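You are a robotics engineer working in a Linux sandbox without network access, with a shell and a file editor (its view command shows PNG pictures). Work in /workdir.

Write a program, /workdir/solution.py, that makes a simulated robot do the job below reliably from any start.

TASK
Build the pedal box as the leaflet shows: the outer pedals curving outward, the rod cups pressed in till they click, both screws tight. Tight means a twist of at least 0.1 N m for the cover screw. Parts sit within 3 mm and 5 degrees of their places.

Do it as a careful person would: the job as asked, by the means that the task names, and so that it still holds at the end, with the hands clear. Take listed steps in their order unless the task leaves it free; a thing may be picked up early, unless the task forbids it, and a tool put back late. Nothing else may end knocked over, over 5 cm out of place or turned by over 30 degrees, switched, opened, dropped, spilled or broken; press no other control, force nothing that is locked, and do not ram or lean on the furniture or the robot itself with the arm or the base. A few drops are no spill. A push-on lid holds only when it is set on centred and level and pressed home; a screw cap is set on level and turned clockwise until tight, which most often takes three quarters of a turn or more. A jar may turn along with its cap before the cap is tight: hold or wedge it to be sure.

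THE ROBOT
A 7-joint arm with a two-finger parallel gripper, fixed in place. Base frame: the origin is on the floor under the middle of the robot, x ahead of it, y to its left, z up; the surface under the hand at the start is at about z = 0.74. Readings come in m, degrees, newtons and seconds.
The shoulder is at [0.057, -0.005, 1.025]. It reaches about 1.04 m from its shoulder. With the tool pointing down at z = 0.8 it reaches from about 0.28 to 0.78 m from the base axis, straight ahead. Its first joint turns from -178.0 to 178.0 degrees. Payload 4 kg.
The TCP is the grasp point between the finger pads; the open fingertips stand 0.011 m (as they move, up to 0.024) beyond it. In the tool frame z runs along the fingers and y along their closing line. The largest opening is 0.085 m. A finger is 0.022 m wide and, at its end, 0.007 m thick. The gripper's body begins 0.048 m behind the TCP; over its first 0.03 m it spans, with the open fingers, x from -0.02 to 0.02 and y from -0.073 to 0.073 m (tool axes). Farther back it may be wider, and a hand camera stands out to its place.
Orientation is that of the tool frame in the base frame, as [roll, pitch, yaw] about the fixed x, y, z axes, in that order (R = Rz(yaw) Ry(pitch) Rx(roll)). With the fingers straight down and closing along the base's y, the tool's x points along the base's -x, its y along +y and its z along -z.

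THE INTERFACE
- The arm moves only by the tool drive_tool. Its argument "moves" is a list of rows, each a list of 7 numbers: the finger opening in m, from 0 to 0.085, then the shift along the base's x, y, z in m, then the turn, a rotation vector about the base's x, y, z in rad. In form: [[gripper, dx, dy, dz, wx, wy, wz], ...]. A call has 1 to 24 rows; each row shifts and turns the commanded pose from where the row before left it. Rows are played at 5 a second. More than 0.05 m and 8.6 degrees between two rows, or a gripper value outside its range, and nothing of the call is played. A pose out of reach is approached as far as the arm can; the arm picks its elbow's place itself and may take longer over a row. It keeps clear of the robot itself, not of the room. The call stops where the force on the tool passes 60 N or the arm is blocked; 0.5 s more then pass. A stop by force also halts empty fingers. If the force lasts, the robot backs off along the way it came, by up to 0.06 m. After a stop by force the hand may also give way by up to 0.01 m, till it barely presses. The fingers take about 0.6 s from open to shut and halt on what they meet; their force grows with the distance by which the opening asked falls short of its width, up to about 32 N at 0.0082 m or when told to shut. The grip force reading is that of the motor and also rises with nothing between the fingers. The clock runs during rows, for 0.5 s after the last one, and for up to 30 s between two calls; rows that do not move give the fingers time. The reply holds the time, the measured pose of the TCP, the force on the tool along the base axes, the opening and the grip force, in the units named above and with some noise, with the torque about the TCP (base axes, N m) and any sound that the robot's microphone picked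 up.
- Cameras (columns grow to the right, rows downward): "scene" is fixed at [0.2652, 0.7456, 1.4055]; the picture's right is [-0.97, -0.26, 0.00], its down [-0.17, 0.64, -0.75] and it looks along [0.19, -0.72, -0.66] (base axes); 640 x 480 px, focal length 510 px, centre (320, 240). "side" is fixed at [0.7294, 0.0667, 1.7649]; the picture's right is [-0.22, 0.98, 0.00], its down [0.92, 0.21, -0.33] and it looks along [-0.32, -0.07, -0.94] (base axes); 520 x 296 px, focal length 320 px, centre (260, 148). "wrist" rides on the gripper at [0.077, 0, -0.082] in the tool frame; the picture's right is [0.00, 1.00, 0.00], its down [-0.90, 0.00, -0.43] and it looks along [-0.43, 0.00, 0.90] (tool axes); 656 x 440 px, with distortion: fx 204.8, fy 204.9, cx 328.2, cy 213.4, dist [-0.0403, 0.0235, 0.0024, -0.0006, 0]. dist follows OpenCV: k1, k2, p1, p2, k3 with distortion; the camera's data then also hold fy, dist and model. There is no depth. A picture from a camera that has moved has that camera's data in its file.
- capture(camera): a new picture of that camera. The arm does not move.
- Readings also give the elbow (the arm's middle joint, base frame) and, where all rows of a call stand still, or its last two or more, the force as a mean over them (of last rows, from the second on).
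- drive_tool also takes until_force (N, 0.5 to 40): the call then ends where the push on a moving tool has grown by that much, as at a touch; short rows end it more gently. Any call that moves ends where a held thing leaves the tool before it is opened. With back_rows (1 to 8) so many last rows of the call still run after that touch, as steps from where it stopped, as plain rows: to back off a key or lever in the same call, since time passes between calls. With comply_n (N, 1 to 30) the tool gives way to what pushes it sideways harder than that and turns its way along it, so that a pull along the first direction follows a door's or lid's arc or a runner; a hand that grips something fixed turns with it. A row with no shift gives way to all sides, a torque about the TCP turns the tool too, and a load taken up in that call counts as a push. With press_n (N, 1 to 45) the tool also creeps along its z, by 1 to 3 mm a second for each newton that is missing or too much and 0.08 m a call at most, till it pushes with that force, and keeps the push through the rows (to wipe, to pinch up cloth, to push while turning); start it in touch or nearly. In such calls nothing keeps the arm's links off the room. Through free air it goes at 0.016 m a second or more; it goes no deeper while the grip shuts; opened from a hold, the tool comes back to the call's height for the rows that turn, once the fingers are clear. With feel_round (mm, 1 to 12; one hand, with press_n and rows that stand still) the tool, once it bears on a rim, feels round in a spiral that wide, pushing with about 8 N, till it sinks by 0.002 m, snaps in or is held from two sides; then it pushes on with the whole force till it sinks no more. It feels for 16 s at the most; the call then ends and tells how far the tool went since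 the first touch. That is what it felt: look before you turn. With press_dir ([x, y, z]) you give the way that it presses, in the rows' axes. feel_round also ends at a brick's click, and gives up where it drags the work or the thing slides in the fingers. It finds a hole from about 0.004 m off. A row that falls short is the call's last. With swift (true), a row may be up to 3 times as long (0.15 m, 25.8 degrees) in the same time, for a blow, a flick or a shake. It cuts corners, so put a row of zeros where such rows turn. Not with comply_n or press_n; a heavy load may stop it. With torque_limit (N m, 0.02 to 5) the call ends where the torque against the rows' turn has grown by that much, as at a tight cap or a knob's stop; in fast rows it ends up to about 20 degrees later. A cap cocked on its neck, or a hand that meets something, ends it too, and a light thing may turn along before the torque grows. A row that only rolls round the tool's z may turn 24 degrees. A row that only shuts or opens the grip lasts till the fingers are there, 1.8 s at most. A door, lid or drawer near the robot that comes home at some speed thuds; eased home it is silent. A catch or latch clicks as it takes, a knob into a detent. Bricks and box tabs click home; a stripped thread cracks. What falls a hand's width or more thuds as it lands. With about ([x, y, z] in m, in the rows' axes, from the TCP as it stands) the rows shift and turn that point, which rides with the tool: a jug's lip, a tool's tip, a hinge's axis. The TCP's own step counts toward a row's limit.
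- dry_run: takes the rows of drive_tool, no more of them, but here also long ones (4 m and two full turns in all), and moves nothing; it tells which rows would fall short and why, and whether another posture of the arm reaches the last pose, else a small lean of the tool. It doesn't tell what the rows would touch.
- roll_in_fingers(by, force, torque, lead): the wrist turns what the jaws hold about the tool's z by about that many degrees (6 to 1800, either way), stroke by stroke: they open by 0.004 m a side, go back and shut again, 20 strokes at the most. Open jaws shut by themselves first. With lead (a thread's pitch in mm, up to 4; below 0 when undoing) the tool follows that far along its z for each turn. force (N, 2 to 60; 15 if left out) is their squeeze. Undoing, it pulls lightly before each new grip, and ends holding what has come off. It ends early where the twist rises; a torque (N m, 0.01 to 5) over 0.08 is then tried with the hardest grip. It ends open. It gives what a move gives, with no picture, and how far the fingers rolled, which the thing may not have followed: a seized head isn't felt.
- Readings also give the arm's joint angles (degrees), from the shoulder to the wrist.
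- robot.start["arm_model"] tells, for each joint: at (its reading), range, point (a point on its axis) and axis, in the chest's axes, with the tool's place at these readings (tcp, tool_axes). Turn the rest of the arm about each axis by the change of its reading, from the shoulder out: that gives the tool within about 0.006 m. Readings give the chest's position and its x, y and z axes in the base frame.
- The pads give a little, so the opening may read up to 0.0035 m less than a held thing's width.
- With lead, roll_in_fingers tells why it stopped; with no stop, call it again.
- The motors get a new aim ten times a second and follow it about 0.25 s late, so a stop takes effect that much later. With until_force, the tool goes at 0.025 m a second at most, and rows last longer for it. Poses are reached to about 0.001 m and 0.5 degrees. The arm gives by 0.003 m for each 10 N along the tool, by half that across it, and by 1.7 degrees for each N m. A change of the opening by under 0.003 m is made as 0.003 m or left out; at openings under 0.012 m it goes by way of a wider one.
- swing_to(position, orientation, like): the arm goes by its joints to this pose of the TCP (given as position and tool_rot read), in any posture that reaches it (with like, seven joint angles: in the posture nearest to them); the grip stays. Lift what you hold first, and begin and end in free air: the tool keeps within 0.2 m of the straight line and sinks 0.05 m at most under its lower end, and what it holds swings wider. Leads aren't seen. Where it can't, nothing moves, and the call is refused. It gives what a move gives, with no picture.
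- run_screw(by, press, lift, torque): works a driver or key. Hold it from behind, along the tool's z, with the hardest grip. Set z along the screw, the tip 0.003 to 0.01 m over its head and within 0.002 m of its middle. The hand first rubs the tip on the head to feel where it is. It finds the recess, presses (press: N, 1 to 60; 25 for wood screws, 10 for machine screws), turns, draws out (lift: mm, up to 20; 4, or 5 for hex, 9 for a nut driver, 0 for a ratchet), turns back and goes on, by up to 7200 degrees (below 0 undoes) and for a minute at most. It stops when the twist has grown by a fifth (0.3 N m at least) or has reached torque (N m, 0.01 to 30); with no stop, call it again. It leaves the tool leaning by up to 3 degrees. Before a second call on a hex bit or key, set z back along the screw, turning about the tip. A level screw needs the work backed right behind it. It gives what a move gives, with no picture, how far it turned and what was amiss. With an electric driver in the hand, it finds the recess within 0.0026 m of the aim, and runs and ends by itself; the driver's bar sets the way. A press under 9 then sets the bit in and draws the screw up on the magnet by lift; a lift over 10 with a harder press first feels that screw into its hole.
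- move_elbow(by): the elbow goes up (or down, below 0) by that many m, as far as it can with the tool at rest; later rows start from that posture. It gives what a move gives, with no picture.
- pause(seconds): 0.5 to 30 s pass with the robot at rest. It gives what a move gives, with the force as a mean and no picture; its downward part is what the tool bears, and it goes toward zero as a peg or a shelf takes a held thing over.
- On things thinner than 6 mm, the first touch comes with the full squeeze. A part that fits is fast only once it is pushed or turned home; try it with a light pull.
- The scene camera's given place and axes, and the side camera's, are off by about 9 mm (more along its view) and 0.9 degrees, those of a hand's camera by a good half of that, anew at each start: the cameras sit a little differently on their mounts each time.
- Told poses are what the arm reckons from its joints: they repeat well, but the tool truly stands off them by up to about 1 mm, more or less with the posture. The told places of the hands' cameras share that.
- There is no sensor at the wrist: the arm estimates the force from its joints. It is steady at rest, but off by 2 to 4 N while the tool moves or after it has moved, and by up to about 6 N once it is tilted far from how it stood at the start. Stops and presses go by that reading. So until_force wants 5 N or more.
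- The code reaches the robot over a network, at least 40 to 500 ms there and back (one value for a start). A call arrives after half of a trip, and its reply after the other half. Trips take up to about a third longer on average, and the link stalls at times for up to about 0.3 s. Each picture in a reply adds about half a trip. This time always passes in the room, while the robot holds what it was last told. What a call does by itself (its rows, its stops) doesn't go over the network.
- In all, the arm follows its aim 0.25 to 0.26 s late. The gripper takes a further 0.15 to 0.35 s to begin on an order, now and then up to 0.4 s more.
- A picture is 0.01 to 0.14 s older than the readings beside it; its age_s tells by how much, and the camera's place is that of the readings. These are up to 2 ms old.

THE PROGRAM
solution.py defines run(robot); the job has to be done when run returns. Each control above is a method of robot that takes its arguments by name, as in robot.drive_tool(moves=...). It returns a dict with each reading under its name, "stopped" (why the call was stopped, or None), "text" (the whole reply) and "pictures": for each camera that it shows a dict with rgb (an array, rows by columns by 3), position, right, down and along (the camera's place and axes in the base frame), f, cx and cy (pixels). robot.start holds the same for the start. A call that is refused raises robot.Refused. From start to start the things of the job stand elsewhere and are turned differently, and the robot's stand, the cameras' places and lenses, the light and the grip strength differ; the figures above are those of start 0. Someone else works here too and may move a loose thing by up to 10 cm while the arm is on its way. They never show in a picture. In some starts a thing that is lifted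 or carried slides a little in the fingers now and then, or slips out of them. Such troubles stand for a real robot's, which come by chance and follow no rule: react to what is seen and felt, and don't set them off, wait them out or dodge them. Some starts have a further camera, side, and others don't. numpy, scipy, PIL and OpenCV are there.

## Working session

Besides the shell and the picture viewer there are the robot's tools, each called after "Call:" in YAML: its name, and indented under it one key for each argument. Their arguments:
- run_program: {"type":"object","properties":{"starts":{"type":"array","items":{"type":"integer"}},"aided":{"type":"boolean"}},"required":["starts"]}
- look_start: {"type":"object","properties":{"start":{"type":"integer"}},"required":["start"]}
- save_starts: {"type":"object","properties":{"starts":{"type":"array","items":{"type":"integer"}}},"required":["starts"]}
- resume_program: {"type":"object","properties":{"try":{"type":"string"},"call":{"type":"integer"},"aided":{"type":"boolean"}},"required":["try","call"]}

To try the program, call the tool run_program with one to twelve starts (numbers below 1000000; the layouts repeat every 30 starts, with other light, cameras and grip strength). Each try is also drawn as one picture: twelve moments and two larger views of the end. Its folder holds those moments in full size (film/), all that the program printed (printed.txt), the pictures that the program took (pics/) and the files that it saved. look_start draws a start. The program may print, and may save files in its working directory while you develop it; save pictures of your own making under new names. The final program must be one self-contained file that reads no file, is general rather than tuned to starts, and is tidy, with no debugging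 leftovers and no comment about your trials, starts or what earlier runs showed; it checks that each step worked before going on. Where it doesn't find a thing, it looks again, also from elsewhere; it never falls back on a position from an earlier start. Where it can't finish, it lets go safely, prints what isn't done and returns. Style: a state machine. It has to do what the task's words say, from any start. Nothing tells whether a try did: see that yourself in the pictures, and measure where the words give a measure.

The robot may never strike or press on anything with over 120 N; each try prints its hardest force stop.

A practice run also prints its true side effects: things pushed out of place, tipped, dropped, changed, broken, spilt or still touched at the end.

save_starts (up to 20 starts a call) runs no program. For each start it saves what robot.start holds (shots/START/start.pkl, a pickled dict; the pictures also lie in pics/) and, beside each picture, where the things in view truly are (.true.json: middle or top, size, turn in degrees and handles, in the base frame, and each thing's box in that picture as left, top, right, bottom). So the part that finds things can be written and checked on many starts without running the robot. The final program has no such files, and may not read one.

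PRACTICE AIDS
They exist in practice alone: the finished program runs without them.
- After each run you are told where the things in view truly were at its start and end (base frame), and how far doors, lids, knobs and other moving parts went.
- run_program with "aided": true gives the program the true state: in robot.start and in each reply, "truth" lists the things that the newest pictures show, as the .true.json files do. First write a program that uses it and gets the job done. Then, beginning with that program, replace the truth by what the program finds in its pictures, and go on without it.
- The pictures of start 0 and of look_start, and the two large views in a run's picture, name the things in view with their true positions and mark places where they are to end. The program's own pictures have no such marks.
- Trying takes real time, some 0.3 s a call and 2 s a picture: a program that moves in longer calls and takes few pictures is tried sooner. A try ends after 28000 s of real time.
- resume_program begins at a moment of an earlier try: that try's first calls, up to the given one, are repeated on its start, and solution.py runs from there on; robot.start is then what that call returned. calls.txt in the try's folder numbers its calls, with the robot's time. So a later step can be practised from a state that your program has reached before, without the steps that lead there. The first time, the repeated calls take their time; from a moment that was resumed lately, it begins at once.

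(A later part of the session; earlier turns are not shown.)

```bash
cd /workdir/dev; cat mk.py; cat wrap.py | head -80; python mk.py final; wc ../solution.py; sed -n 1,300p ../solution.py
```

```text
"""mk.py [final | resume RUN CALL] [t=N]"""
import sys,glob,pickle,base64,os,re
D=os.path.dirname(os.path.abspath(__file__)); a=sys.argv[1:]
src=''.join(open(f).read() for f in sorted(glob.glob(D+'/m[0-9]*_*.py')))
if 'final' in a:
    src=re.sub(r'.*if DEBUG is not None.*\n','',src).replace('DEBUG = None\n\n\n','')
else:
    w=open(D+'/wrap.py').read()
    for x in a:
        if x.startswith('t='): w=w.replace('MAX_TROUBLES = 3','MAX_TROUBLES = '+x[2:])
    if 'resume' in a:
        d=glob.glob(f'{D}/../runs/{a[1]}')[-1]; cs=[]
        with open(d+'/check.pkl','rb') as f:
            while True:
                try: cs.append(pickle.load(f))
                except EOFError: break
        n,name,b=[c for c in cs if c[0]<=int(a[2])][-1]; print(os.path.basename(d),'call',n,name)
        w=w.replace('RESUME = None',f'RESUME = ({n}, {base64.b64encode(b)!r})')
    src+=w
compile(src,'s','exec'); open(D+'/../solution.py','w').write(src)


# ================================================================ development wrapper
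import pickle, time, sys, traceback, base64, zlib
np.set_printoptions(precision=4, suppress=True, linewidth=200)
KN = {k.name: k for k in COUNTS}
KD = {'parts block': BLOCK, 'pedal box': BOX, 'pedal box cover': COVER, 'felt buffer': FELT, 'sustain pedal': PEDALS[2], 'soft pedal': PEDALS[0],
      'sostenuto pedal': PEDALS[1], 'cross screwdriver': DRIVER, 'rod cup': CUP, 'cover screw': SCREW}
SEATS = FELT_SEATS + PEDAL_SEATS + [CUP_SEAT, COVER_SEAT] + SCREW_SEATS
TC = {BOX: (0, .02, .032), COVER: (0, 0, .028), PEDALS[0]: (-.0055, -.05, .0075), PEDALS[1]: (0, -.05, .007), PEDALS[2]: (.0055, -.05, .0075),
      FELT: (0, 0, .009), CUP: (0, 0, .0035), SCREW: (0, 0, -.0078), DRIVER: (0, 0, .102), BLOCK: (0, 0, .011)}


class Proxy:
    def __init__(s, robot, n=0):
        s.r, s.start, s.Refused, s.n, s.truth, s.t = robot, robot.start, robot.Refused, n, None, 0
        s.f = open('log.pkl', 'wb'); pickle.dump(('start', {'n': n}, robot.start), s.f)

    def __getattr__(s, name):
        def call(**kw):
            s.n += 1
            try:
                r = getattr(s.r, name)(**kw)
            except s.Refused as e:
                pickle.dump((name, kw, str(e)), s.f); s.f.flush(); say(f'refused {name}: {str(e)[:80]}')
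                raise
            pickle.dump((name, kw, r), s.f); s.f.flush()
            if name == 'capture': s.truth = r.get('truth')
            s.t = r.get('time', s.t)
            for l in r['text'].split('\n'):
                if l.startswith('heard') or 'out of reach' in l: say('   ' + l[:100])
            if r['stopped'] and 'changed by as much' not in r['stopped']: say('   stop: ' + r['stopped'][:110])
            return r
        return call


def say(txt):
    with open('trace.txt', 'a') as f: print(f'[{P.n} {P.t:.0f}s] {txt}', file=f)


def mm(v): return np.round(np.asarray(v) * 1000, 1).tolist()
def yl(T): return f'({round(heading(T[:3,1])-90)%360},{round(math.degrees(math.asin(-T[2,0])))},{round(math.degrees(math.asin(T[2,1])))})'
def err(th):
    ts = [t for t in P.truth or () if KD.get(t['name']) is th.kind]
    if not ts: return ''
    c = apply(th.T, TC[th.kind]); t = min(ts, key=lambda t: np.linalg.norm(c - t['centre']))
    return f"err{np.round((c - t['centre']) * 1000).astype(int).tolist()} tilt{t['tilt']}"


class Pk(pickle.Pickler):
    def persistent_id(s, o):
        if isinstance(o, Kind): return ('k', o.name)
        if isinstance(o, Shape): return ('s', next(k.name for k in COUNTS if k.shape is o))
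        if isinstance(o, Proxy): return ('p', 0)
        if isinstance(o, type) and o.__name__ in globals() and globals()[o.__name__] is o and o.__module__ == Job.__module__: return ('c', o.__name__)
        if isinstance(o, np.ndarray):
            for i, x in enumerate(SEATS):
                if x is o: return ('t', i)
class Up(pickle.Unpickler):
    def persistent_load(s, p):
        return {'k': lambda: KN[p[1]], 's': lambda: KN[p[1]].shape, 'p': lambda: P, 't': lambda: SEATS[p[1]], 'c': lambda: globals()[p[1]]}[p[0]]()


def after(cls, name, f, before=None):
    old = getattr(cls, name)
    def new(s, *a, **k):
        b = before(s, *a, **k) if before else None
        r = old(s, *a, **k); f(s, r, b, *a, **k); return r
    new.__name__ = name; setattr(cls, name, new)


def checkpoint(job, name):
    import io
    b = io.BytesIO(); Pk(b).dump((job, name))
    with open('check.pkl', 'ab') as f: pickle.dump((P.n, name, zlib.compress(b.getvalue())), f)


def instrument():
    global fit
    N = lambda *a, **k: None
  2024  12340 101919 ../solution.py
import contextlib
import copy
import itertools
import math
from dataclasses import dataclass
from functools import cached_property, lru_cache

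import cv2
import numpy as np
from scipy import ndimage, optimize
from scipy.spatial import ConvexHull
from scipy.spatial.transform import Rotation

TABLE = 0.74
BENCH = ((0.24, 0.94), (-0.44, 0.68))
X, Y, Z = np.eye(3)


class Trouble(Exception):
    """A step did not come out as it should."""


# ---------------------------------------------------------------- geometry

def unit(v):
    v = np.asarray(v, float)
    return v / np.linalg.norm(v, axis=-1, keepdims=True)


def rot(axis, degrees):
    return Rotation.from_rotvec(unit(axis) * math.radians(degrees)).as_matrix()


def pose(p=(0, 0, 0), R=np.eye(3)):
    T = np.eye(4)
    T[:3, :3], T[:3, 3] = R, p
    return T


def flat_pose(x, y, yaw, z=TABLE):
    return pose((x, y, z), rot(Z, yaw))


def inv(T):
    return pose(-T[:3, :3].T @ T[:3, 3], T[:3, :3].T)


def apply(T, points):
    return np.asarray(points, float) @ T[:3, :3].T + T[:3, 3]


def shifted(T, by):
    return pose(T[:3, 3] + by, T[:3, :3])


def twist_pose(v):
    """Pose from a shift (first three numbers) and a rotation vector."""
    return pose(v[:3], Rotation.from_rotvec(v[3:]).as_matrix())


def turn_between(A, B):
    """Rotation vector, in base axes, that turns the axes of A into those of B."""
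    return Rotation.from_matrix(B[:3, :3] @ A[:3, :3].T).as_rotvec()


def heading(v):
    return math.degrees(math.atan2(v[1], v[0]))


def level(degrees):
    return np.array([math.cos(math.radians(degrees)), math.sin(math.radians(degrees)), 0.0])


def axis_pose(p, yaw, pitch):
    """Pose whose z points along `yaw`, raised by `pitch` from level, and whose y is level."""
    return pose(p, rot(Z, yaw) @ rot(Y, 90 - pitch))


def hand_axes(yaw, lean=0.0):
    """Tool axes that point down, with the camera behind the hand as seen along `yaw`.
    A positive lean swings the fingertips ahead, which lowers the camera."""
    return rot(Z, yaw) @ rot(Y, -lean) @ np.diag([-1.0, 1.0, -1.0])


# ---------------------------------------------------------------- arm kinematics

class Kinematics:
    """The arm as shoulder, elbow and wrist; good enough to choose among postures."""

    def __init__(self, start):
        model = start["arm_model"]
        points = np.array(model["point"] + [model["tcp"]]) + start["chest position"]
        self.limits = np.array(model["range"], float)
        self.shoulder = np.array([points[0, 0], points[0, 1], points[1, 2]])
        self.upper = np.linalg.norm(points[3] - points[1])
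        self.fore = np.linalg.norm(points[5] - points[3])
        self.hand = np.linalg.norm(points[7] - points[5])

    @staticmethod
    def _turns(axis, angles):
        c, s = np.cos(angles), np.sin(angles)
        i, j = (0, 1) if axis == "z" else (2, 0)
        R = np.tile(np.eye(3), (len(angles), 1, 1))
        R[:, i, i], R[:, i, j], R[:, j, i], R[:, j, j] = c, -s, s, c
        return R

    def forward(self, q):
        """Elbows, wrists, TCPs and tool axes for rows of joint angles."""
        q = np.radians(np.atleast_2d(q))
        R = self._turns("z", q[:, 0]) @ self._turns("y", q[:, 1])
        elbow = self.shoulder + self.upper * R[:, :, 2]
        R = R @ self._turns("z", -q[:, 2]) @ self._turns("y", q[:, 3])
        wrist = elbow + self.fore * R[:, :, 2]
        R = R @ self._turns("z", -q[:, 4]) @ self._turns("y", q[:, 5]) @ self._turns("z", -q[:, 6])
        return elbow, wrist, wrist + self.hand * R[:, :, 2], R * [-1, -1, 1]

    def postures(self, T, swivel=np.radians(np.arange(-70, 71, 10))):
        """Joint angles that reach T, a row for each swivel of the elbow away from straight up. The wrist always bends
        the same way, so that no move between two postures has to stretch it."""
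        wrist = T[:3, 3] - self.hand * T[:3, 2]
        span = np.linalg.norm(wrist - self.shoulder)
        a, b = self.upper, self.fore
        if not abs(a - b) < span < a + b:
            return None
        along = (wrist - self.shoulder) / span
        up = unit(Z - along * along[2])
        side = np.cross(along, up)
        cos = (a * a + span * span - b * b) / (2 * a * span)
        u = cos * along + math.sqrt(1 - cos * cos) * (np.outer(np.cos(swivel), up) + np.outer(np.sin(swivel), side))
        q = np.zeros((len(swivel), 7))
        q[:, 0], q[:, 1] = np.arctan2(u[:, 1], u[:, 0]), np.arccos(u[:, 2])
        R = self._turns("z", q[:, 0]) @ self._turns("y", q[:, 1])
        f = np.einsum("nji,nj->ni", R, (along * span - a * u) / b)
        q[:, 2], q[:, 3] = -np.arctan2(f[:, 1], f[:, 0]), np.arccos(f[:, 2].clip(-1, 1))
        R = R @ self._turns("z", -q[:, 2]) @ self._turns("y", q[:, 3])
        M = R.transpose(0, 2, 1) @ (T[:3, :3] * [-1, -1, 1])
        q[:, 4] = -np.arctan2(M[:, 1, 2], M[:, 0, 2])
        q[:, 5] = np.arccos(M[:, 2, 2].clip(-1, 1))
        q[:, 6] = -np.arctan2(M[:, 2, 1], -M[:, 2, 0])
        return np.degrees(q)

    def spare(self, q):
        """How many degrees postures are away from the joints' ends and from a straight elbow or wrist."""
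        ends = np.minimum(q - self.limits[:, 0], self.limits[:, 1] - q).min(axis=-1)
        return np.min([ends, q[..., 3] - 12, q[..., 5] - 8], axis=0)

    def best(self, near, *poses, pull=1 / 400):
        """The least strained posture that serves all the poses, not too far from the angles `near`:
        (cost, angles at the first pose), or None."""
        rows = [self.postures(T) for T in poses]
        if any(q is None for q in rows):
            return None
        q = np.array(rows)
        spare = self.spare(q).min(axis=0) * (np.abs(q - q[0]).max(axis=(0, 2)) < 100)
        swivel = np.linspace(-1, 1, q.shape[1])
        cost = 1.5 * swivel ** 2 + 2 * (np.maximum(0, 25 - spare) / 20) ** 2 + np.abs(q[0] - near).max(axis=1) * pull
        k = np.argmin(np.where(spare > 4, cost, np.inf))
        return (float(cost[k]), q[0, k]) if spare[k] > 4 else None

# ---------------------------------------------------------------- pictures

class Camera:
    """What is known of the hand's camera: the error of its told place, and the table's hue as it sees it."""

    def __init__(self):
        self.correction = np.eye(4)
        self.hue, self.tuned = None, False


class View:
    """A picture of the hand's camera, with where the tool stood and how wide the fingers were."""

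    def __init__(self, camera, data, tool, opening):
        self.camera, self.tool, self.opening = camera, tool, opening
        self.rgb = np.asarray(data["rgb"], np.uint8)
        self.size = self.rgb.shape[:2]
        self.focal = np.array([data["f"], data.get("fy", data["f"])], float)
        self.centre = np.array([data["cx"], data["cy"]], float) - 0.5
        self.dist = np.array(data.get("dist", np.zeros(5)), float)
        axes = Rotation.from_matrix(np.array([data["right"], data["down"], data["along"]]).T).as_matrix()
        self.told = pose(data["position"], axes)

    @property
    def T(self):
        return self.told @ self.camera.correction

    @property
    def eye(self):
        return self.T[:3, 3]

    def project(self, points):
        local = apply(inv(self.T), points)
        depth = np.maximum(local[..., 2], 1e-4)
        x, y = local[..., 0] / depth, local[..., 1] / depth
        k1, k2, p1, p2, k3 = self.dist
        xx, yy = np.minimum(x * x, 3.0), np.minimum(y * y, 3.0)
        xy, r2 = np.clip(x * y, -3.0, 3.0), np.minimum(xx + yy, 4.0)
        radial = 1 + r2 * (k1 + r2 * (k2 + r2 * k3))
        u = x * radial + 2 * p1 * xy + p2 * (r2 + 2 * xx)
        v = y * radial + p1 * (r2 + 2 * yy) + 2 * p2 * xy
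        return np.stack([u, v], axis=-1) * self.focal + self.centre

    def outline(self, shape, T):
        """Mask of the pixels that a shape covers."""
        mask = np.zeros(self.size, np.uint8)
        for solid in shape.solids:
            corners = apply(T, solid.corners)
            if apply(inv(self.T), corners)[:, 2].min() > 0.004:
                pixels = np.clip(self.project(corners), -2000, 2000)
                cv2.fillConvexPoly(mask, cv2.convexHull((pixels * 16).round().astype(np.int32)), 1, shift=4)
        return mask

    @cached_property
    def open(self):
        """1 where neither the hand nor the picture's rim is in the way."""
        hand = self.outline(hand_shape(round(self.opening * 1000)), self.tool)
        hand[0] = hand[-self.size[0] // 7:] = hand[:, [0, -1]] = 1
        return 1 - cv2.dilate(hand, disc(4))

    def without(self, shape, T):
        """This view with the pixels of a shape left out."""
        view = copy.copy(self)
        view.open = self.open * (1 - cv2.dilate(self.outline(shape, T), disc(3)))
        return view

    def bench_colours(self):
        """Colours of the pixels that look toward the bench."""
        pixels = self.project(bench_grid(0.006, TABLE)).reshape(-1, 2)
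        colours = sample(self.rgb, pixels)[sample(self.open, pixels) > 0].astype(float)
        return colours[(colours.min(axis=1) > 55) & (colours.max(axis=1) < 250)]

    @cached_property
    def table_colour(self):
        colours = self.bench_colours() / self.camera.hue
        levels = colours[np.ptp(colours, axis=1) < 0.06 * colours[:, 1], 1]
        return self.camera.hue * (densest(np.log(levels)[:, None], 0.12)[0] if len(levels) > 20 else 140)

    @cached_property
    def tones(self):
        """The picture in multiples of the table's colour."""
        return self.rgb / self.table_colour.astype(np.float32)

    @cached_property
    def hues(self):
        """A mask of 0 or 255 for each family of colours."""
        r, g, b = cv2.GaussianBlur(self.tones, (0, 0), 0.6).transpose(2, 0, 1) + 0.01
        plain = np.maximum(np.abs(r - g), np.abs(b - g))
        speck = np.abs(g * 100 / (cv2.medianBlur(np.minimum(g * 100, 255).astype(np.uint8), 25) + 0.5) - 1) > 0.13
        masks = {"table": (plain < 0.075 * g) & (g > 0.58) & (g < 1.25), "black": (g < 0.55) & (plain < 0.12),
                 "red": r > 1.8 * g, "warm": (r > 1.45 * b) & (r > g) & (r < 1.8 * g) & (r > 0.5),
                 "green": (g > 1.2 * r) & (g > b), "pale": (r > 1.065 * b) & (g > 0.5) | (g > 1.5),
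                 "lit": (g < 1.25) | (r > 1.45 * b)}
        masks["steel"] = masks["pale"] | speck & (r > 1.02 * b)
        masks["glint"] = cv2.morphologyEx(g, cv2.MORPH_TOPHAT, np.ones((45, 45))) > 0.17
        return {hue: mask * self.open * np.uint8(255) for hue, mask in masks.items()}


def disc(radius):
    return cv2.getStructuringElement(cv2.MORPH_ELLIPSE, (2 * radius + 1,) * 2)


def sample(image, pixels):
    """Values of an image at fractional pixels; zero outside."""
    flat = np.clip(pixels, -9, 9999).reshape(-1, 2).astype(np.float32)
    if not len(flat):
        return np.zeros(pixels.shape[:-1] + image.shape[2:], image.dtype)
    values = cv2.remap(image, np.resize(flat, (-(-len(flat) // 256), 256, 2)), None, cv2.INTER_LINEAR)
    return values.reshape((-1,) + image.shape[2:])[:len(flat)].reshape(pixels.shape[:-1] + image.shape[2:])


def bench_grid(cell, z):
    """Points over the part of the bench that the arm works on; rows follow x, columns y."""
    xs, ys = (np.arange(low, high, cell) for low, high in BENCH)
    return np.stack(np.meshgrid(xs, ys, [z], indexing="ij"), axis=-1)[:, :, 0]


def densest(logs, width):
    """The most frequent value among rows of logarithms."""
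    tries = logs[::max(1, len(logs) // 200)]
    middle = max(tries, key=lambda row: (np.abs(logs - row).max(axis=1) < width).sum())
    return np.exp(logs[np.abs(logs - middle).max(axis=1) < width].mean(axis=0))


# ---------------------------------------------------------------- shapes of the parts and of the hand

# Colours as multiples of the table's colour.
TONES = {"table": (0.85, 0.85, 0.85), "black": (0.35, 0.32, 0.3), "red": (0.8, 0.2, 0.2), "gold": (1.2, 0.92, 0.35),
         "wood": (1.0, 0.82, 0.55), "brown": (0.6, 0.42, 0.3), "green": (0.38, 0.72, 0.55),
         "lime": (0.6, 0.95, 0.5), "grey": (0.52, 0.48, 0.44), "steel": (0.91, 0.86, 0.78)}
COLOURS = list(TONES)


class Solid:
    """A convex body of one colour, given by its corners in millimetres."""

    def __init__(self, corners, colour):
        corners = np.asarray(corners, float).reshape(-1, 3) / 1000
        hull = ConvexHull(corners)
        self.colour = COLOURS.index(colour)
        self.corners = corners[hull.vertices]
```

```bash
sed -n 300,760p /workdir/solution.py
```

```text
        self.corners = corners[hull.vertices]
        self.planes = np.unique(hull.equations.round(6), axis=0)
        self.middle = self.corners.mean(axis=0)
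        self.radius = np.linalg.norm(self.corners - self.middle, axis=1).max()
        self.triangles = corners[hull.simplices]
        normals = hull.equations[:, :3]
        self.edges = [(*corners[np.intersect1d(hull.simplices[i], hull.simplices[j])], normals[i], normals[j])
                      for i, row in enumerate(hull.neighbors) for j in row
                      if j > i and normals[i] @ normals[j] < 0.9999]


class Shape:
    """A rigid body made of solids."""

    def __init__(self, *solids):
        self.solids = solids
        self.corners = np.concatenate([solid.corners for solid in solids])
        self.middle = (self.corners.min(axis=0) + self.corners.max(axis=0)) / 2
        self.radius = np.linalg.norm(self.corners - self.middle, axis=1).max()

    @cached_property
    def edge_points(self):
        """Points along the edges: their places, directions, the normals of both faces, and their lengths."""
        rows = []
        for a, b, first, second in (edge for solid in self.solids for edge in solid.edges):
            length = np.linalg.norm(b - a)
            count = math.ceil(length / min(0.003, self.radius / 12))
            rows += [(*(a + (b - a) * (k + 0.5) / count), *unit(b - a), *first, *second, length / count)
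                     for k in range(count)]
        return np.split(np.array(rows), [3, 6, 9, 12], axis=1)

    def cloud(self, spacing):
        """Points spread over the surface; `spacing` gives their distance for a place."""
        points = [self.corners]
        for a, b, c in (triangle for solid in self.solids for triangle in solid.triangles):
            step = min(map(spacing, (a, b, c)))
            n = math.ceil(max(np.linalg.norm([b - a, c - a, c - b], axis=1)) / step)
            u, v = np.array([(i, j) for i in range(n + 1) for j in range(n + 1 - i)]).T / n
            spread = a + np.outer(u, b - a) + np.outer(v, c - a)
            points.append(spread[np.unique(np.floor(spread / step), axis=0, return_index=True)[1]])
        return np.concatenate(points)

    def cast(self, T, eye, rays, depth, colour):
        """Note in `depth` and `colour` where the unit rays from `eye` meet this shape sooner."""
        eye, rays = apply(inv(T), eye), rays @ T[:3, :3]
        for solid in self.solids:
            offset = solid.middle - eye
            near = np.flatnonzero((rays @ offset) ** 2 >= offset @ offset - solid.radius ** 2)
            slope = solid.planes[:, :3] @ rays[near].T + 1e-12
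            t = -(solid.planes @ [*eye, 1])[:, None] / slope
            enter = np.where(slope < 0, t, 0).max(axis=0)
            met = (enter < np.where(slope > 0, t, np.inf).min(axis=0)) & (enter < depth[near])
            depth[near[met]], colour[near[met]] = enter[met], solid.colour


def block(xs, ys, zs, colour):
    return Solid([(x, y, z) for x in xs for y in ys for z in zs], colour)


def lathe(profile, colour, x=0.0, y=0.0):
    """A round body about z, from pairs of height and radius."""
    return Solid([(x + r * math.cos(a), y + r * math.sin(a), z)
                  for z, r in profile for a in np.arange(20) * math.pi / 10], colour)


LANES = (-70, 0, 70)


def box_shape():
    """Origin under the middle of the body; +y points to the green shelf."""
    top = 54.8
    solids = [block((-129.8, 129.8), (-51.7, 51.7), (1, 14.4), "black"), block((-102, 102), (-38.6, 38.6), (14, 14.5), "wood"),
              block((-90, 90), (51.7, 92), (1, 21), "black"), block((-87, 87), (60.8, 91.6), (21, 23.8), "green")]
    for s in (-1, 1):
        solids += [block((s * 102.8, s * 129.8), (-51.7, 51.7), (14, top), "black"),
                   block((s * 102.6, s * 102.8), (-38.8, 38.8), (14, top), "wood"),
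                   lathe(((top, 4), (63, 4), (65, 2.8)), "wood", s * 116, s * 33)]
        for xs in ((-102.8, -82.6), (-57.4, -12.6), (12.6, 57.4), (82.6, 102.8)):
            solids += [block(xs, (s * 39, s * 51.7), (14, top), "black"), block(xs, (s * 38.8, s * 39), (14, top), "wood")]
        for x in LANES:
            solids += [block((x + s * 10, x + s * 12.6), (t * 38.8, t * 51.7), (20, 53), "red") for t in (-1, 1)]
            solids += [block((x + s * 10.6, x + s * 23.9), ys, (14.5, z), "brown")
                       for ys, z in (((4.2, 11.5), 48), ((11.5, 23.5), 32), ((23.5, 30.5), 48))]
    return Shape(*solids)


def pedal_shape(bend):
    """Origin under the pin; +y points to the rear, and the foot curves toward `bend` times +x."""
    def section(y, half, shift):
        return [(bend * shift + s * (half - inset), y, z) for s in (-1, 1) for inset, z in ((2, 0.5), (0, 3.5), (0, 10), (3, 14))]

    foot = [(-83, 9.4, 0), (-100, 10.7, 1), (-120, 14.9, 4.1), (-140, 18.9, 8.4), (-152, 19.3, 11.5), (-160, 15, 13.5), (-166, 7, 15)]
    pin = lathe(((-21, 3), (21, 3)), "steel").corners * 1000
    return Shape(block((-9.1, 9.1), (-83, 42.7), (0.5, 13.2), "gold"), block((-13.3, 13.3), (42.7, 73.2), (0.5, 13.5), "gold"),
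                 Solid(pin[:, [2, 1, 0]] + (0, 0, 7), "steel"),
                 *(Solid(section(*a) + section(*b), "gold") for a, b in zip(foot, foot[1:])))


def cover_shape():
    return Shape(block((-134, 134), (-55, 55), (0.3, 14.9), "black"), block((-36, 36), (-25, 25), (14.9, 21), "black"),
                 block((-21.6, 21.6), (-13.8, 13.8), (21, 55.3), "wood"))


def cup_shape():
    """Origin at the shoulder; the stem points to -z."""
    return Shape(lathe(((0, 8), (1, 9), (14.5, 9), (15.5, 8)), "black"), lathe(((-8.5, 3.4), (-7.5, 4.2), (0, 4.2)), "black"))


def screw_shape():
    """Origin under the head; the shank points to -z."""
    return Shape(lathe(((0, 5.25), (2.5, 5.25), (4.5, 3.5)), "steel"), lathe(((-20, 1.8), (-19, 2.5), (0, 2.5)), "steel"))


def driver_shape():
    """Origin at the tip; +z points to the handle's end."""
    return Shape(lathe(((0, 0.8), (4, 2.6), (13, 2.6)), "black"), lathe(((13, 2.6), (101, 2.6)), "steel"),
                 lathe(((100.5, 7), (103, 11.3), (110, 13), (126, 12.3)), "lime"),
                 lathe(((126, 12.3), (140, 15), (155, 16), (188, 16)), "grey"),
                 lathe(((188, 16), (195, 15), (201, 11), (204, 4)), "lime"))


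def fingertip(opening):
    """How far the fingertips stand beyond the TCP."""
    return math.sqrt(0.0575 ** 2 - (opening / 2 - 0.0057) ** 2) - 0.033


@lru_cache(maxsize=None)
def hand_shape(opening_mm):
    face, tip = opening_mm / 2, 1000 * fingertip(opening_mm / 1000)
    elbow = 65 + (opening_mm - 30) * 0.18

    def plate(half, side, outline):
        return Solid([(x, side * y, z) for x in (-half, half) for y, z in outline], "black")

    solids = [block((-20, 20), (-42, 42), (-105, -51), "black"), lathe(((-150, 38), (-100, 38)), "black"),
              lathe(((-310, 47), (-150, 47)), "black"), block((-55, -31), (-16, 16), (-122, -86), "black"),
              block((65, 100), (-14, 14), (-118, -86), "black"), block((37, 84), (-45, 45), (-172, -148), "black")]
    for side in (-1, 1):
        solids += [plate(11, side, ((face, tip), (face + 7.5, tip), (face + 13.5, tip - 7), (face + 13.5, tip - 38), (face, tip - 38))),
                   plate(14, side, ((face + 2, tip - 38), (face + 13.5, tip - 36), (face + 32, tip - 47), (elbow, -75),
                                    (elbow - 10, -85), (30, -80))),
                   plate(19.5, side, ((face + 1, tip - 46), (face + 13, tip - 46), (22, -64), (6, -60)))]
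    return Shape(*solids)


# ---------------------------------------------------------------- fitting shapes to pictures

FLAT = (0.02, 0.02, 0, 0, 0, 0.3)
TUMBLED = (0.005, 0.005, 0.003, 0.3, 0.3, 0.3)
TONE_TABLE = np.array(list(TONES.values()))


def trace(scene, eye, rays):
    """Distance and colour of what the rays meet first among pairs of shape and pose."""
    depth, colour = np.full(len(rays), np.inf), np.zeros(len(rays), int)
    for shape, T in scene:
        shape.cast(T, eye, rays, depth, colour)
    return depth, colour


class Edges:
    """The borders between colours that a shape should show in a view."""

    def __init__(self, view, shape, T, others):
        self.view = view
        points, along, first, second, length = shape.edge_points
        look = apply(inv(T), view.eye) - points
        front, other = (first * look).sum(axis=1) > 0, (second * look).sum(axis=1) > 0
        keep = (front != other) | (front & ((first * second).sum(axis=1) < 0.5))
        keep[keep] = sample(view.open, view.project(apply(T, points[keep]))) > 0
        points, along, length = points[keep], along[keep] @ T[:3, :3].T, length[keep, 0]
        rays = apply(T, points) - view.eye
        distance = np.linalg.norm(rays, axis=1)
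        across = np.cross(rays / distance[:, None], along) + 1e-9
        nudges = np.array([-1.6, -0.15, 0.15, 1.6])[:, None, None] / view.focal[0]
        depth, colour = (v.reshape(4, -1) for v in trace(
            [(shape, T), *others], view.eye, unit(unit(rays) + nudges * unit(across)).reshape(-1, 3)))
        keep = (colour[0] == colour[1]) & (colour[1] != colour[2]) & (colour[2] == colour[3])
        keep &= depth[1:3].max(axis=0) > distance - 0.0015
        self.points, self.colours = points[keep], colour[1:3, keep]
        self.weight = (length * np.linalg.norm(across, axis=1) * view.focal[0] / distance)[keep]
        world = apply(T, self.points)
        pixels = view.project(world)
        tangent = unit(view.project(world + 1e-4 * along[keep]) - pixels + 1e-12)
        self.normal = tangent[:, ::-1] * (-1, 1)
        self.normal *= np.sign(((view.project(world + 1e-4 * across[keep]) - pixels) * self.normal).sum(axis=1))[:, None]

    def search(self, T, reach):
        """Look up to `reach` pixels across each border for the step between its two colours."""
        pixels = self.view.project(apply(T, self.points))
        offsets = np.arange(-reach - 1, reach + 1.1, 0.5)
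        lines = pixels[:, None] + offsets[:, None] * self.normal[:, None]
        tones = sample(self.view.tones, lines)
        change = TONE_TABLE[self.colours[1]] - TONE_TABLE[self.colours[0]]
        change = unit(change - 0.75 * change.mean(axis=1, keepdims=True))
        rise = np.einsum("nkc,nc->nk", tones[:, 2:] - tones[:, :-2], change)
        rise *= sample(self.view.open, lines[:, 1:-1])
        peaks = (rise[:, 1:-1] >= rise[:, :-2]) & (rise[:, 1:-1] > rise[:, 2:])
        best = np.argmax(peaks * rise[:, 1:-1] * np.exp(-(offsets[2:-2] / (reach + 1)) ** 2), axis=1)
        rows = np.arange(len(best))
        a, b, c = (rise[rows, best + k] for k in range(3))
        self.found = peaks[rows, best] & (b > np.where(np.isin(self.colours, (0, COLOURS.index("steel"))).all(axis=0), 0.014, 0.05))
        offset = offsets[best + 2] + 0.25 * (c - a) / np.maximum(2 * b - a - c, 1e-6) * self.found
        self.target = (pixels * self.normal).sum(axis=1) + offset

    def misses(self, world):
        return (self.view.project(world) * self.normal).sum(axis=-1) - self.target


def borders_of(views, body, T, others):
    """The Edges of pairs of shape and pose that make up one body at T, with their points in the body's frame."""
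    borders, scene = [], [(shape, T @ offset) for shape, offset in body]
    for view, (k, (shape, offset)) in itertools.product(views, enumerate(body)):
        edges = Edges(view, *scene[k], [*scene[:k], *scene[k + 1:], *others])
        edges.points = apply(offset, edges.points)
        borders += [edges] * bool(len(edges.points))
    return borders


def fit(views, shape, T, slack=FLAT, others=(), axes=np.eye(3), reaches=(6, 3, 2), riders=()):
    """Move a shape and its `riders` till their borders lie on those in the pictures. `slack` tells how far it may be
    off along and about `axes`. Gives the pose and the share of the borders that were found there, or None if too
    few are in view."""
    basis = np.kron(np.eye(2), axes) * slack
    start, middle, state = T, apply(T, shape.middle), np.zeros(6)
    for reach in reaches:
        borders = borders_of(views, [(shape, np.eye(4)), *riders], T, others)
        weight = np.concatenate([edges.weight for edges in borders] + [[]])
        if weight.sum() < 12:
            return T, None
        weight *= min(1, 40 / weight.sum())
        for _ in range(2):
            misses, slopes = [], []
            for edges in borders:
                edges.search(T, reach)
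                world = apply(T, edges.points)
                miss = edges.misses(world + 1e-5 * np.eye(4)[:, None, 1:])
                gradient = (miss[1:] - miss[0]).T / 1e-5
                misses.append(miss[0])
                slopes.append(np.c_[gradient, np.cross(world - middle, gradient)] @ basis)
            found = np.concatenate([edges.found for edges in borders])
            misses, slopes, step = np.concatenate(misses), np.concatenate(slopes), np.zeros(6)
            for scale in np.geomspace(reach / 2, reach / 6, 6):
                trust = found * weight / (1 + ((misses + slopes @ step) / scale) ** 2)
                step = -np.linalg.solve(slopes.T * trust @ slopes + np.eye(6), slopes.T * trust @ misses + state)
            state = state + step
            T = pose(middle) @ twist_pose(basis @ state) @ pose(-middle) @ start
    return T, float(weight[found & (np.abs(misses + slopes @ step) < 1)].sum() / weight.sum())


def calibrate(camera, views, scene):
    """Find the error of the camera's mount, along with the places of shapes that are known to rest on the table."""
    poses = [T for _, T in scene]
    for reach in (6, 4, 3, 2):
        sights = [(k, edges) for k, (shape, _) in enumerate(scene) for view in views
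                  if len((edges := Edges(view, shape, poses[k], [(s, T) for (s, _), T in zip(scene, poses) if s is not shape])).points)]
        for k, edges in sights:
            edges.search(poses[k], reach)
        correction = camera.correction

        def misses(x):
            camera.correction = correction @ twist_pose(x[:6])
            moved = [flat_pose(*v[:2], 0, 0) @ T @ pose(R=T[:3, :3].T @ rot(Z, 57 * v[2]) @ T[:3, :3])
                     for T, v in zip(poses, x[6:].reshape(-1, 3))]
            return moved, np.concatenate([edges.misses(apply(moved[k], edges.points))[edges.found] for k, edges in sights] + [x * 30])

        best = optimize.least_squares(lambda x: misses(x)[1], np.zeros(6 + 3 * len(scene)), loss="cauchy",
                                      f_scale=reach / 5, x_scale=0.001, max_nfev=8)
        poses = misses(best.x)[0]


def nearest(views, T, count):
    """The views that show a place largest."""
    place = T[:3, 3]
    showing = [view for view in views if sample(view.open, view.project(place[None]))[0]]
    return sorted(showing, key=lambda view: np.linalg.norm(view.eye - place))[:count]


# ---------------------------------------------------------------- finding things on the bench

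FAMILY = {"black": "black", "grey": "black", "red": "red", "gold": "warm", "wood": "warm", "brown": "warm",
          "green": "green", "lime": "green"}
LAYERS = np.array([0.004, 0.014, 0.022, 0.055])
CELL = 0.002
LEAFLET_WIDTH, LEAFLET_SLOPE, TALLEST, TALLEST_IN_FRONT = 0.42, 2.0, 0.27, 0.11
CORNER = np.array(BENCH)[:, 0]


def lattice(low, high):
    return np.stack(np.meshgrid(*(np.arange(a, b + 1e-6, CELL) for a, b in zip(low, high)), indexing="ij"), axis=-1)


def some(points):
    return np.random.default_rng(0).permutation(points)[:150]


def gather(field, cells, offsets):
    """The mean of a field over the offsets from each cell."""
    pad = int(np.abs(offsets).max() / CELL) + 1
    padded = np.pad(field, pad)
    strides = np.array(padded.strides) // padded.itemsize
    return padded.ravel()[((cells + pad) @ strides)[:, None] + (offsets / CELL).round().astype(int) @ strides].mean(axis=1)


def relief(scene, cell):
    """Heights over the table of pairs of shape and pose, on the grid of the bench."""
    heights = np.zeros(bench_grid(cell, 0).shape[:2], np.float32)
    for corners in sorted((apply(T, solid.corners) for shape, T in scene for solid in shape.solids), key=lambda c: c[:, 2].max()):
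        outline = ((corners[:, :2] - CORNER)[:, ::-1] / cell * 16).round().astype(np.int32)
        cv2.fillConvexPoly(heights, cv2.convexHull(outline), corners[:, 2].max() - TABLE, shift=4)
    return heights


def spots(fields, count):
    """Places of the clearest small blobs in some fields over the bench."""
    score = np.max([cv2.GaussianBlur(f, (0, 0), 2) - 1.3 * cv2.GaussianBlur(f, (0, 0), 8) for f in fields], axis=0)
    cells = np.argwhere((score == cv2.dilate(score, disc(6))) & (score > 0.12))
    return CORNER + CELL * cells[np.argsort(-score[tuple(cells.T)])[:count]]


class Survey:
    """Many views of the bench laid over each other, leaving out what the things in `known` cover."""

    def __init__(self, views, known=()):
        self.views, self.layers = views, {}
        covered = (sum((view.outline(*thing) for thing in known), np.zeros(view.size, np.uint8)) for view in views)
        self.free = [cv2.dilate(mask, disc(2)) == 0 for mask in covered]

    def worth(self, view, points):
        """How much a view counts for each point."""
        rays = points - view.eye
        return (rays[..., 2] ** 2 / (rays ** 2).sum(axis=-1)).astype(np.float32)

    def shares(self, points, *families):
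        """For each family of colours, the share of the views that see it at the points."""
        sums = 0
        for view, free in zip(self.views, self.free):
            pixels, worth = view.project(points), self.worth(view, points)
            sums = sums + np.array([sample(view.hues[name] * free, pixels) for name in ("lit", *families)]) * worth
        return sums[1:] / (sums[0] + 25)

    def layer(self, k, family):
        if k not in self.layers:
            families = list(self.views[0].hues)
            self.layers[k] = dict(zip(families, self.shares(bench_grid(CELL, TABLE + LAYERS[k]), *families)))
        return self.layers[k][family]

    def flat_guesses(self, shape, rest, anchor, taken, count):
        """Poses on the table at which a shape's patches of colour match best; `anchor` is one of their families."""
        corners = apply(rest, shape.corners)
        grid = lattice((*corners.min(axis=0)[:2] - 0.012, 0), (*corners.max(axis=0)[:2] + 0.012, 0))[:, :, 0]
        depth, colour = (v.reshape(grid.shape[:2]) for v in trace([(shape, rest)], 50 * Z, unit(grid.reshape(-1, 3) - 50 * Z)))
        family = np.array([FAMILY.get(name, "") for name in COLOURS])[colour]
        layer = np.abs(np.maximum(50 - depth, 0)[..., None] - LAYERS).argmin(axis=-1)
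        patches = []
        for k, name in itertools.product(range(len(LAYERS)), ("black", "warm", "green")):
            patch = (family == name) & (layer == k)
            inner = grid[ndimage.binary_erosion(patch)]
            outer = grid[ndimage.binary_dilation(patch, iterations=4) & ~ndimage.binary_dilation(family == name)]
            if min(len(inner), len(outer)) > 40:
                patches.append((self.layer(k, name), some(inner), some(outer)))
                if name == anchor:
                    pivot = inner[np.linalg.norm(inner - inner.mean(axis=0), axis=1).argmin()]
                    cells = np.argwhere((self.layer(k, name) * ~taken)[::2, ::2] > 0.5) * 2
        yaws = np.arange(0, 360, 3)
        scores = np.array([np.mean([gather(field, cells, (inner - pivot) @ R.T) - gather(field, cells, (outer - pivot) @ R.T)
                                    for field, inner, outer in patches], axis=0) for R in (rot(Z, yaw)[:2] for yaw in yaws)])
        guesses = []
        while len(guesses) < count and scores.size and scores.max() > 0.15:
            i, j = np.unravel_index(scores.argmax(), scores.shape)
            guesses.append(flat_pose(*(CORNER + cells[j] * CELL), yaws[i]) @ pose(-pivot) @ rest)
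            scores[:, np.linalg.norm(cells - cells[j], axis=1) * CELL < 0.045] = 0
        return guesses

    def round_guesses(self, shape, family, place, pitches, heights):
        """Poses near a place at which a round shape best fills the room that the views leave for it, and how well."""
        body = lattice(shape.corners.min(axis=0) - 0.005, shape.corners.max(axis=0) + 0.005).reshape(-1, 3)
        gap = np.min([(body @ solid.planes[:, :3].T + solid.planes[:, 3]).max(axis=1) for solid in shape.solids], axis=0)
        inner, outer = some(body[gap < 0]) - shape.middle, some(body[(gap > 0.001) & (gap < 0.004)]) - shape.middle
        room = lattice((*place - 0.03, TABLE + heights[0] - 0.015), (*place + 0.03, TABLE + heights[1] + 0.018))
        field = self.shares(room, family)[0].clip(0, 1) ** 3 * (room[..., 2] > TABLE)
        cells = np.argwhere((np.linalg.norm(room[..., :2] - place, axis=-1) < 0.012)
                            & (room[..., 2] > TABLE + heights[0]) & (room[..., 2] < TABLE + heights[1]))
        turns = [axis_pose((0, 0, 0), yaw, pitch)[:3, :3] for pitch in pitches for yaw in range(0, 360 if abs(pitch) < 90 else 1, 15)]
        scores = np.array([gather(field, cells, inner @ R.T) - gather(field, cells, outer @ R.T) for R in turns])
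        guesses = []
        for i in np.argsort(-scores.max(axis=1)):
            if all(T[:3, 2] @ turns[i][:, 2] < 0.75 for T in guesses):
                guesses.append(pose(room[tuple(cells[scores[i].argmax()])] - turns[i] @ shape.middle, turns[i]))
        return guesses, scores.max()

    @cached_property
    def bare(self):
        """The cells at which the table's top shows."""
        return ndimage.binary_opening((self.layer(0, "table") > 0.3) & (self.layer(0, "pale") < 0.7))

    def beyond(self):
        """The cells short of the table's near edge."""
        first = cv2.morphologyEx(self.bare.astype(np.uint8), cv2.MORPH_OPEN, disc(10)).argmax(axis=0)
        columns = np.arange(len(first))
        run, rise, column, row = cv2.fitLine(np.c_[columns, first].astype(np.float32), cv2.DIST_WELSCH, 2, 0.01, 0.001)[:, 0]
        return np.arange(len(self.bare))[:, None] < row + 3 + (columns - column) * rise / run

    def clutter(self, taken, beyond):
        """The cells at which something else stands besides what has the `taken` ones."""
        labels, _ = ndimage.label(~self.bare & ~beyond & ~taken)
        apart = ndimage.distance_transform_edt(~taken)
        clutter = np.zeros(taken.shape, np.uint8)
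        for k, window in enumerate(ndimage.find_objects(labels), 1):
            cells = np.argwhere((labels[window] == k) & (apart[window] > 6)) + (window[0].start, window[1].start)
            if len(cells) > 30 and (np.ptp(cells, axis=0).max() > 18 or cells[:, 1].min() == 0) and apart[tuple(cells.T)].max() > 16:
                cv2.fillConvexPoly(clutter, cv2.convexHull(cells[:, ::-1]), 1)
        return clutter > 0

    def heights(self, clutter):
        """Upper bounds for the clutter's heights: it ends below the lines of sight that pass on to bare table."""
        heights = np.zeros(clutter.shape, np.float32)
        cells, bare = np.argwhere(clutter), (~clutter).astype(np.uint8)
        for z in np.arange(0.016, TALLEST + 0.01, 0.012):
            heights[tuple(cells.T)] = z
            points, sights = np.c_[CORNER + cells * CELL, np.full(len(cells), TABLE + z)], 0
            for view, free in zip(self.views, self.free):
                if view.eye[2] > TABLE + z + 0.03:
                    landing = view.eye + (points - view.eye) * (view.eye[2] - TABLE) / (view.eye[2] - TABLE - z)
                    clear = sample(view.hues["table"] * free, view.project(points)) / 255
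                    sights += clear * sample(bare, (landing[:, 1::-1] - CORNER[::-1]) / CELL)
            cells = cells[sights + np.zeros(len(cells)) < 0.9]
        return self.trim(heights)

    def leaflet(self):
        """The pose of the leaflet's front edge, the longest straight border beyond which the table is covered."""
        cells, half = np.argwhere(self.bare[:-1] & ~self.bare[1:]), LEAFLET_WIDTH / 2
        edge = np.c_[np.zeros(60), np.linspace(0.006 - half, half - 0.006, 60), np.zeros(60)]
        ends = np.array([(0.008, side * (half + off), 0) for side in (-1, 1) for off in (0.008, 0.014, 0.02)])
        covered, yaws = (~self.bare).astype(np.float32), np.arange(-25, 25.1, 0.5)
        scores = np.array([sum(weight * gather(covered, cells, points @ rot(Z, yaw)[:2].T) for weight, points in (
            (1, edge + 0.006 * X), (-1, edge - 0.002 * X), (0.3, np.r_[edge[:3], edge[-3:]] + 0.008 * X), (-0.3, ends))) for yaw in yaws])
        i, j = np.unravel_index(scores.argmax(), scores.shape)
        return flat_pose(*(CORNER + cells[j] * CELL), yaws[i]) if scores.max() > 0.8 else None

    def trim(self, heights):
        """Cut the heights down to the leaflet, which leans back from its front edge, and in front of it."""
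        front, grid = self.leaflet(), bench_grid(CELL, TABLE)
        if front is None:
            return heights
        local = apply(inv(front), grid)
        behind, beside = local[..., 0], np.abs(local[..., 1]) - LEAFLET_WIDTH / 2
        wedge = (beside < 0.008) * np.clip(0.014 + LEAFLET_SLOPE * behind, 0.004, TALLEST)
        heights = np.where((behind > -0.003) & (beside < 0.012 + 0.8 * np.minimum(behind, 0.14)), wedge, heights)
        return np.where(grid[..., 0] < front[0, 3], np.minimum(heights, TALLEST_IN_FRONT), heights).astype(np.float32)


class Rummage(Survey):
    """A Survey for one family of colours that looks onto and into the things of a scene, where they have other colours."""

    def __init__(self, views, scene, family):
        super().__init__(views)
        families = np.array([FAMILY.get(name, name) for name in COLOURS])
        self.scene = scene
        self.family, self.alike = ("glint", families != "black") if family == "steel" else (family, families == family)
```

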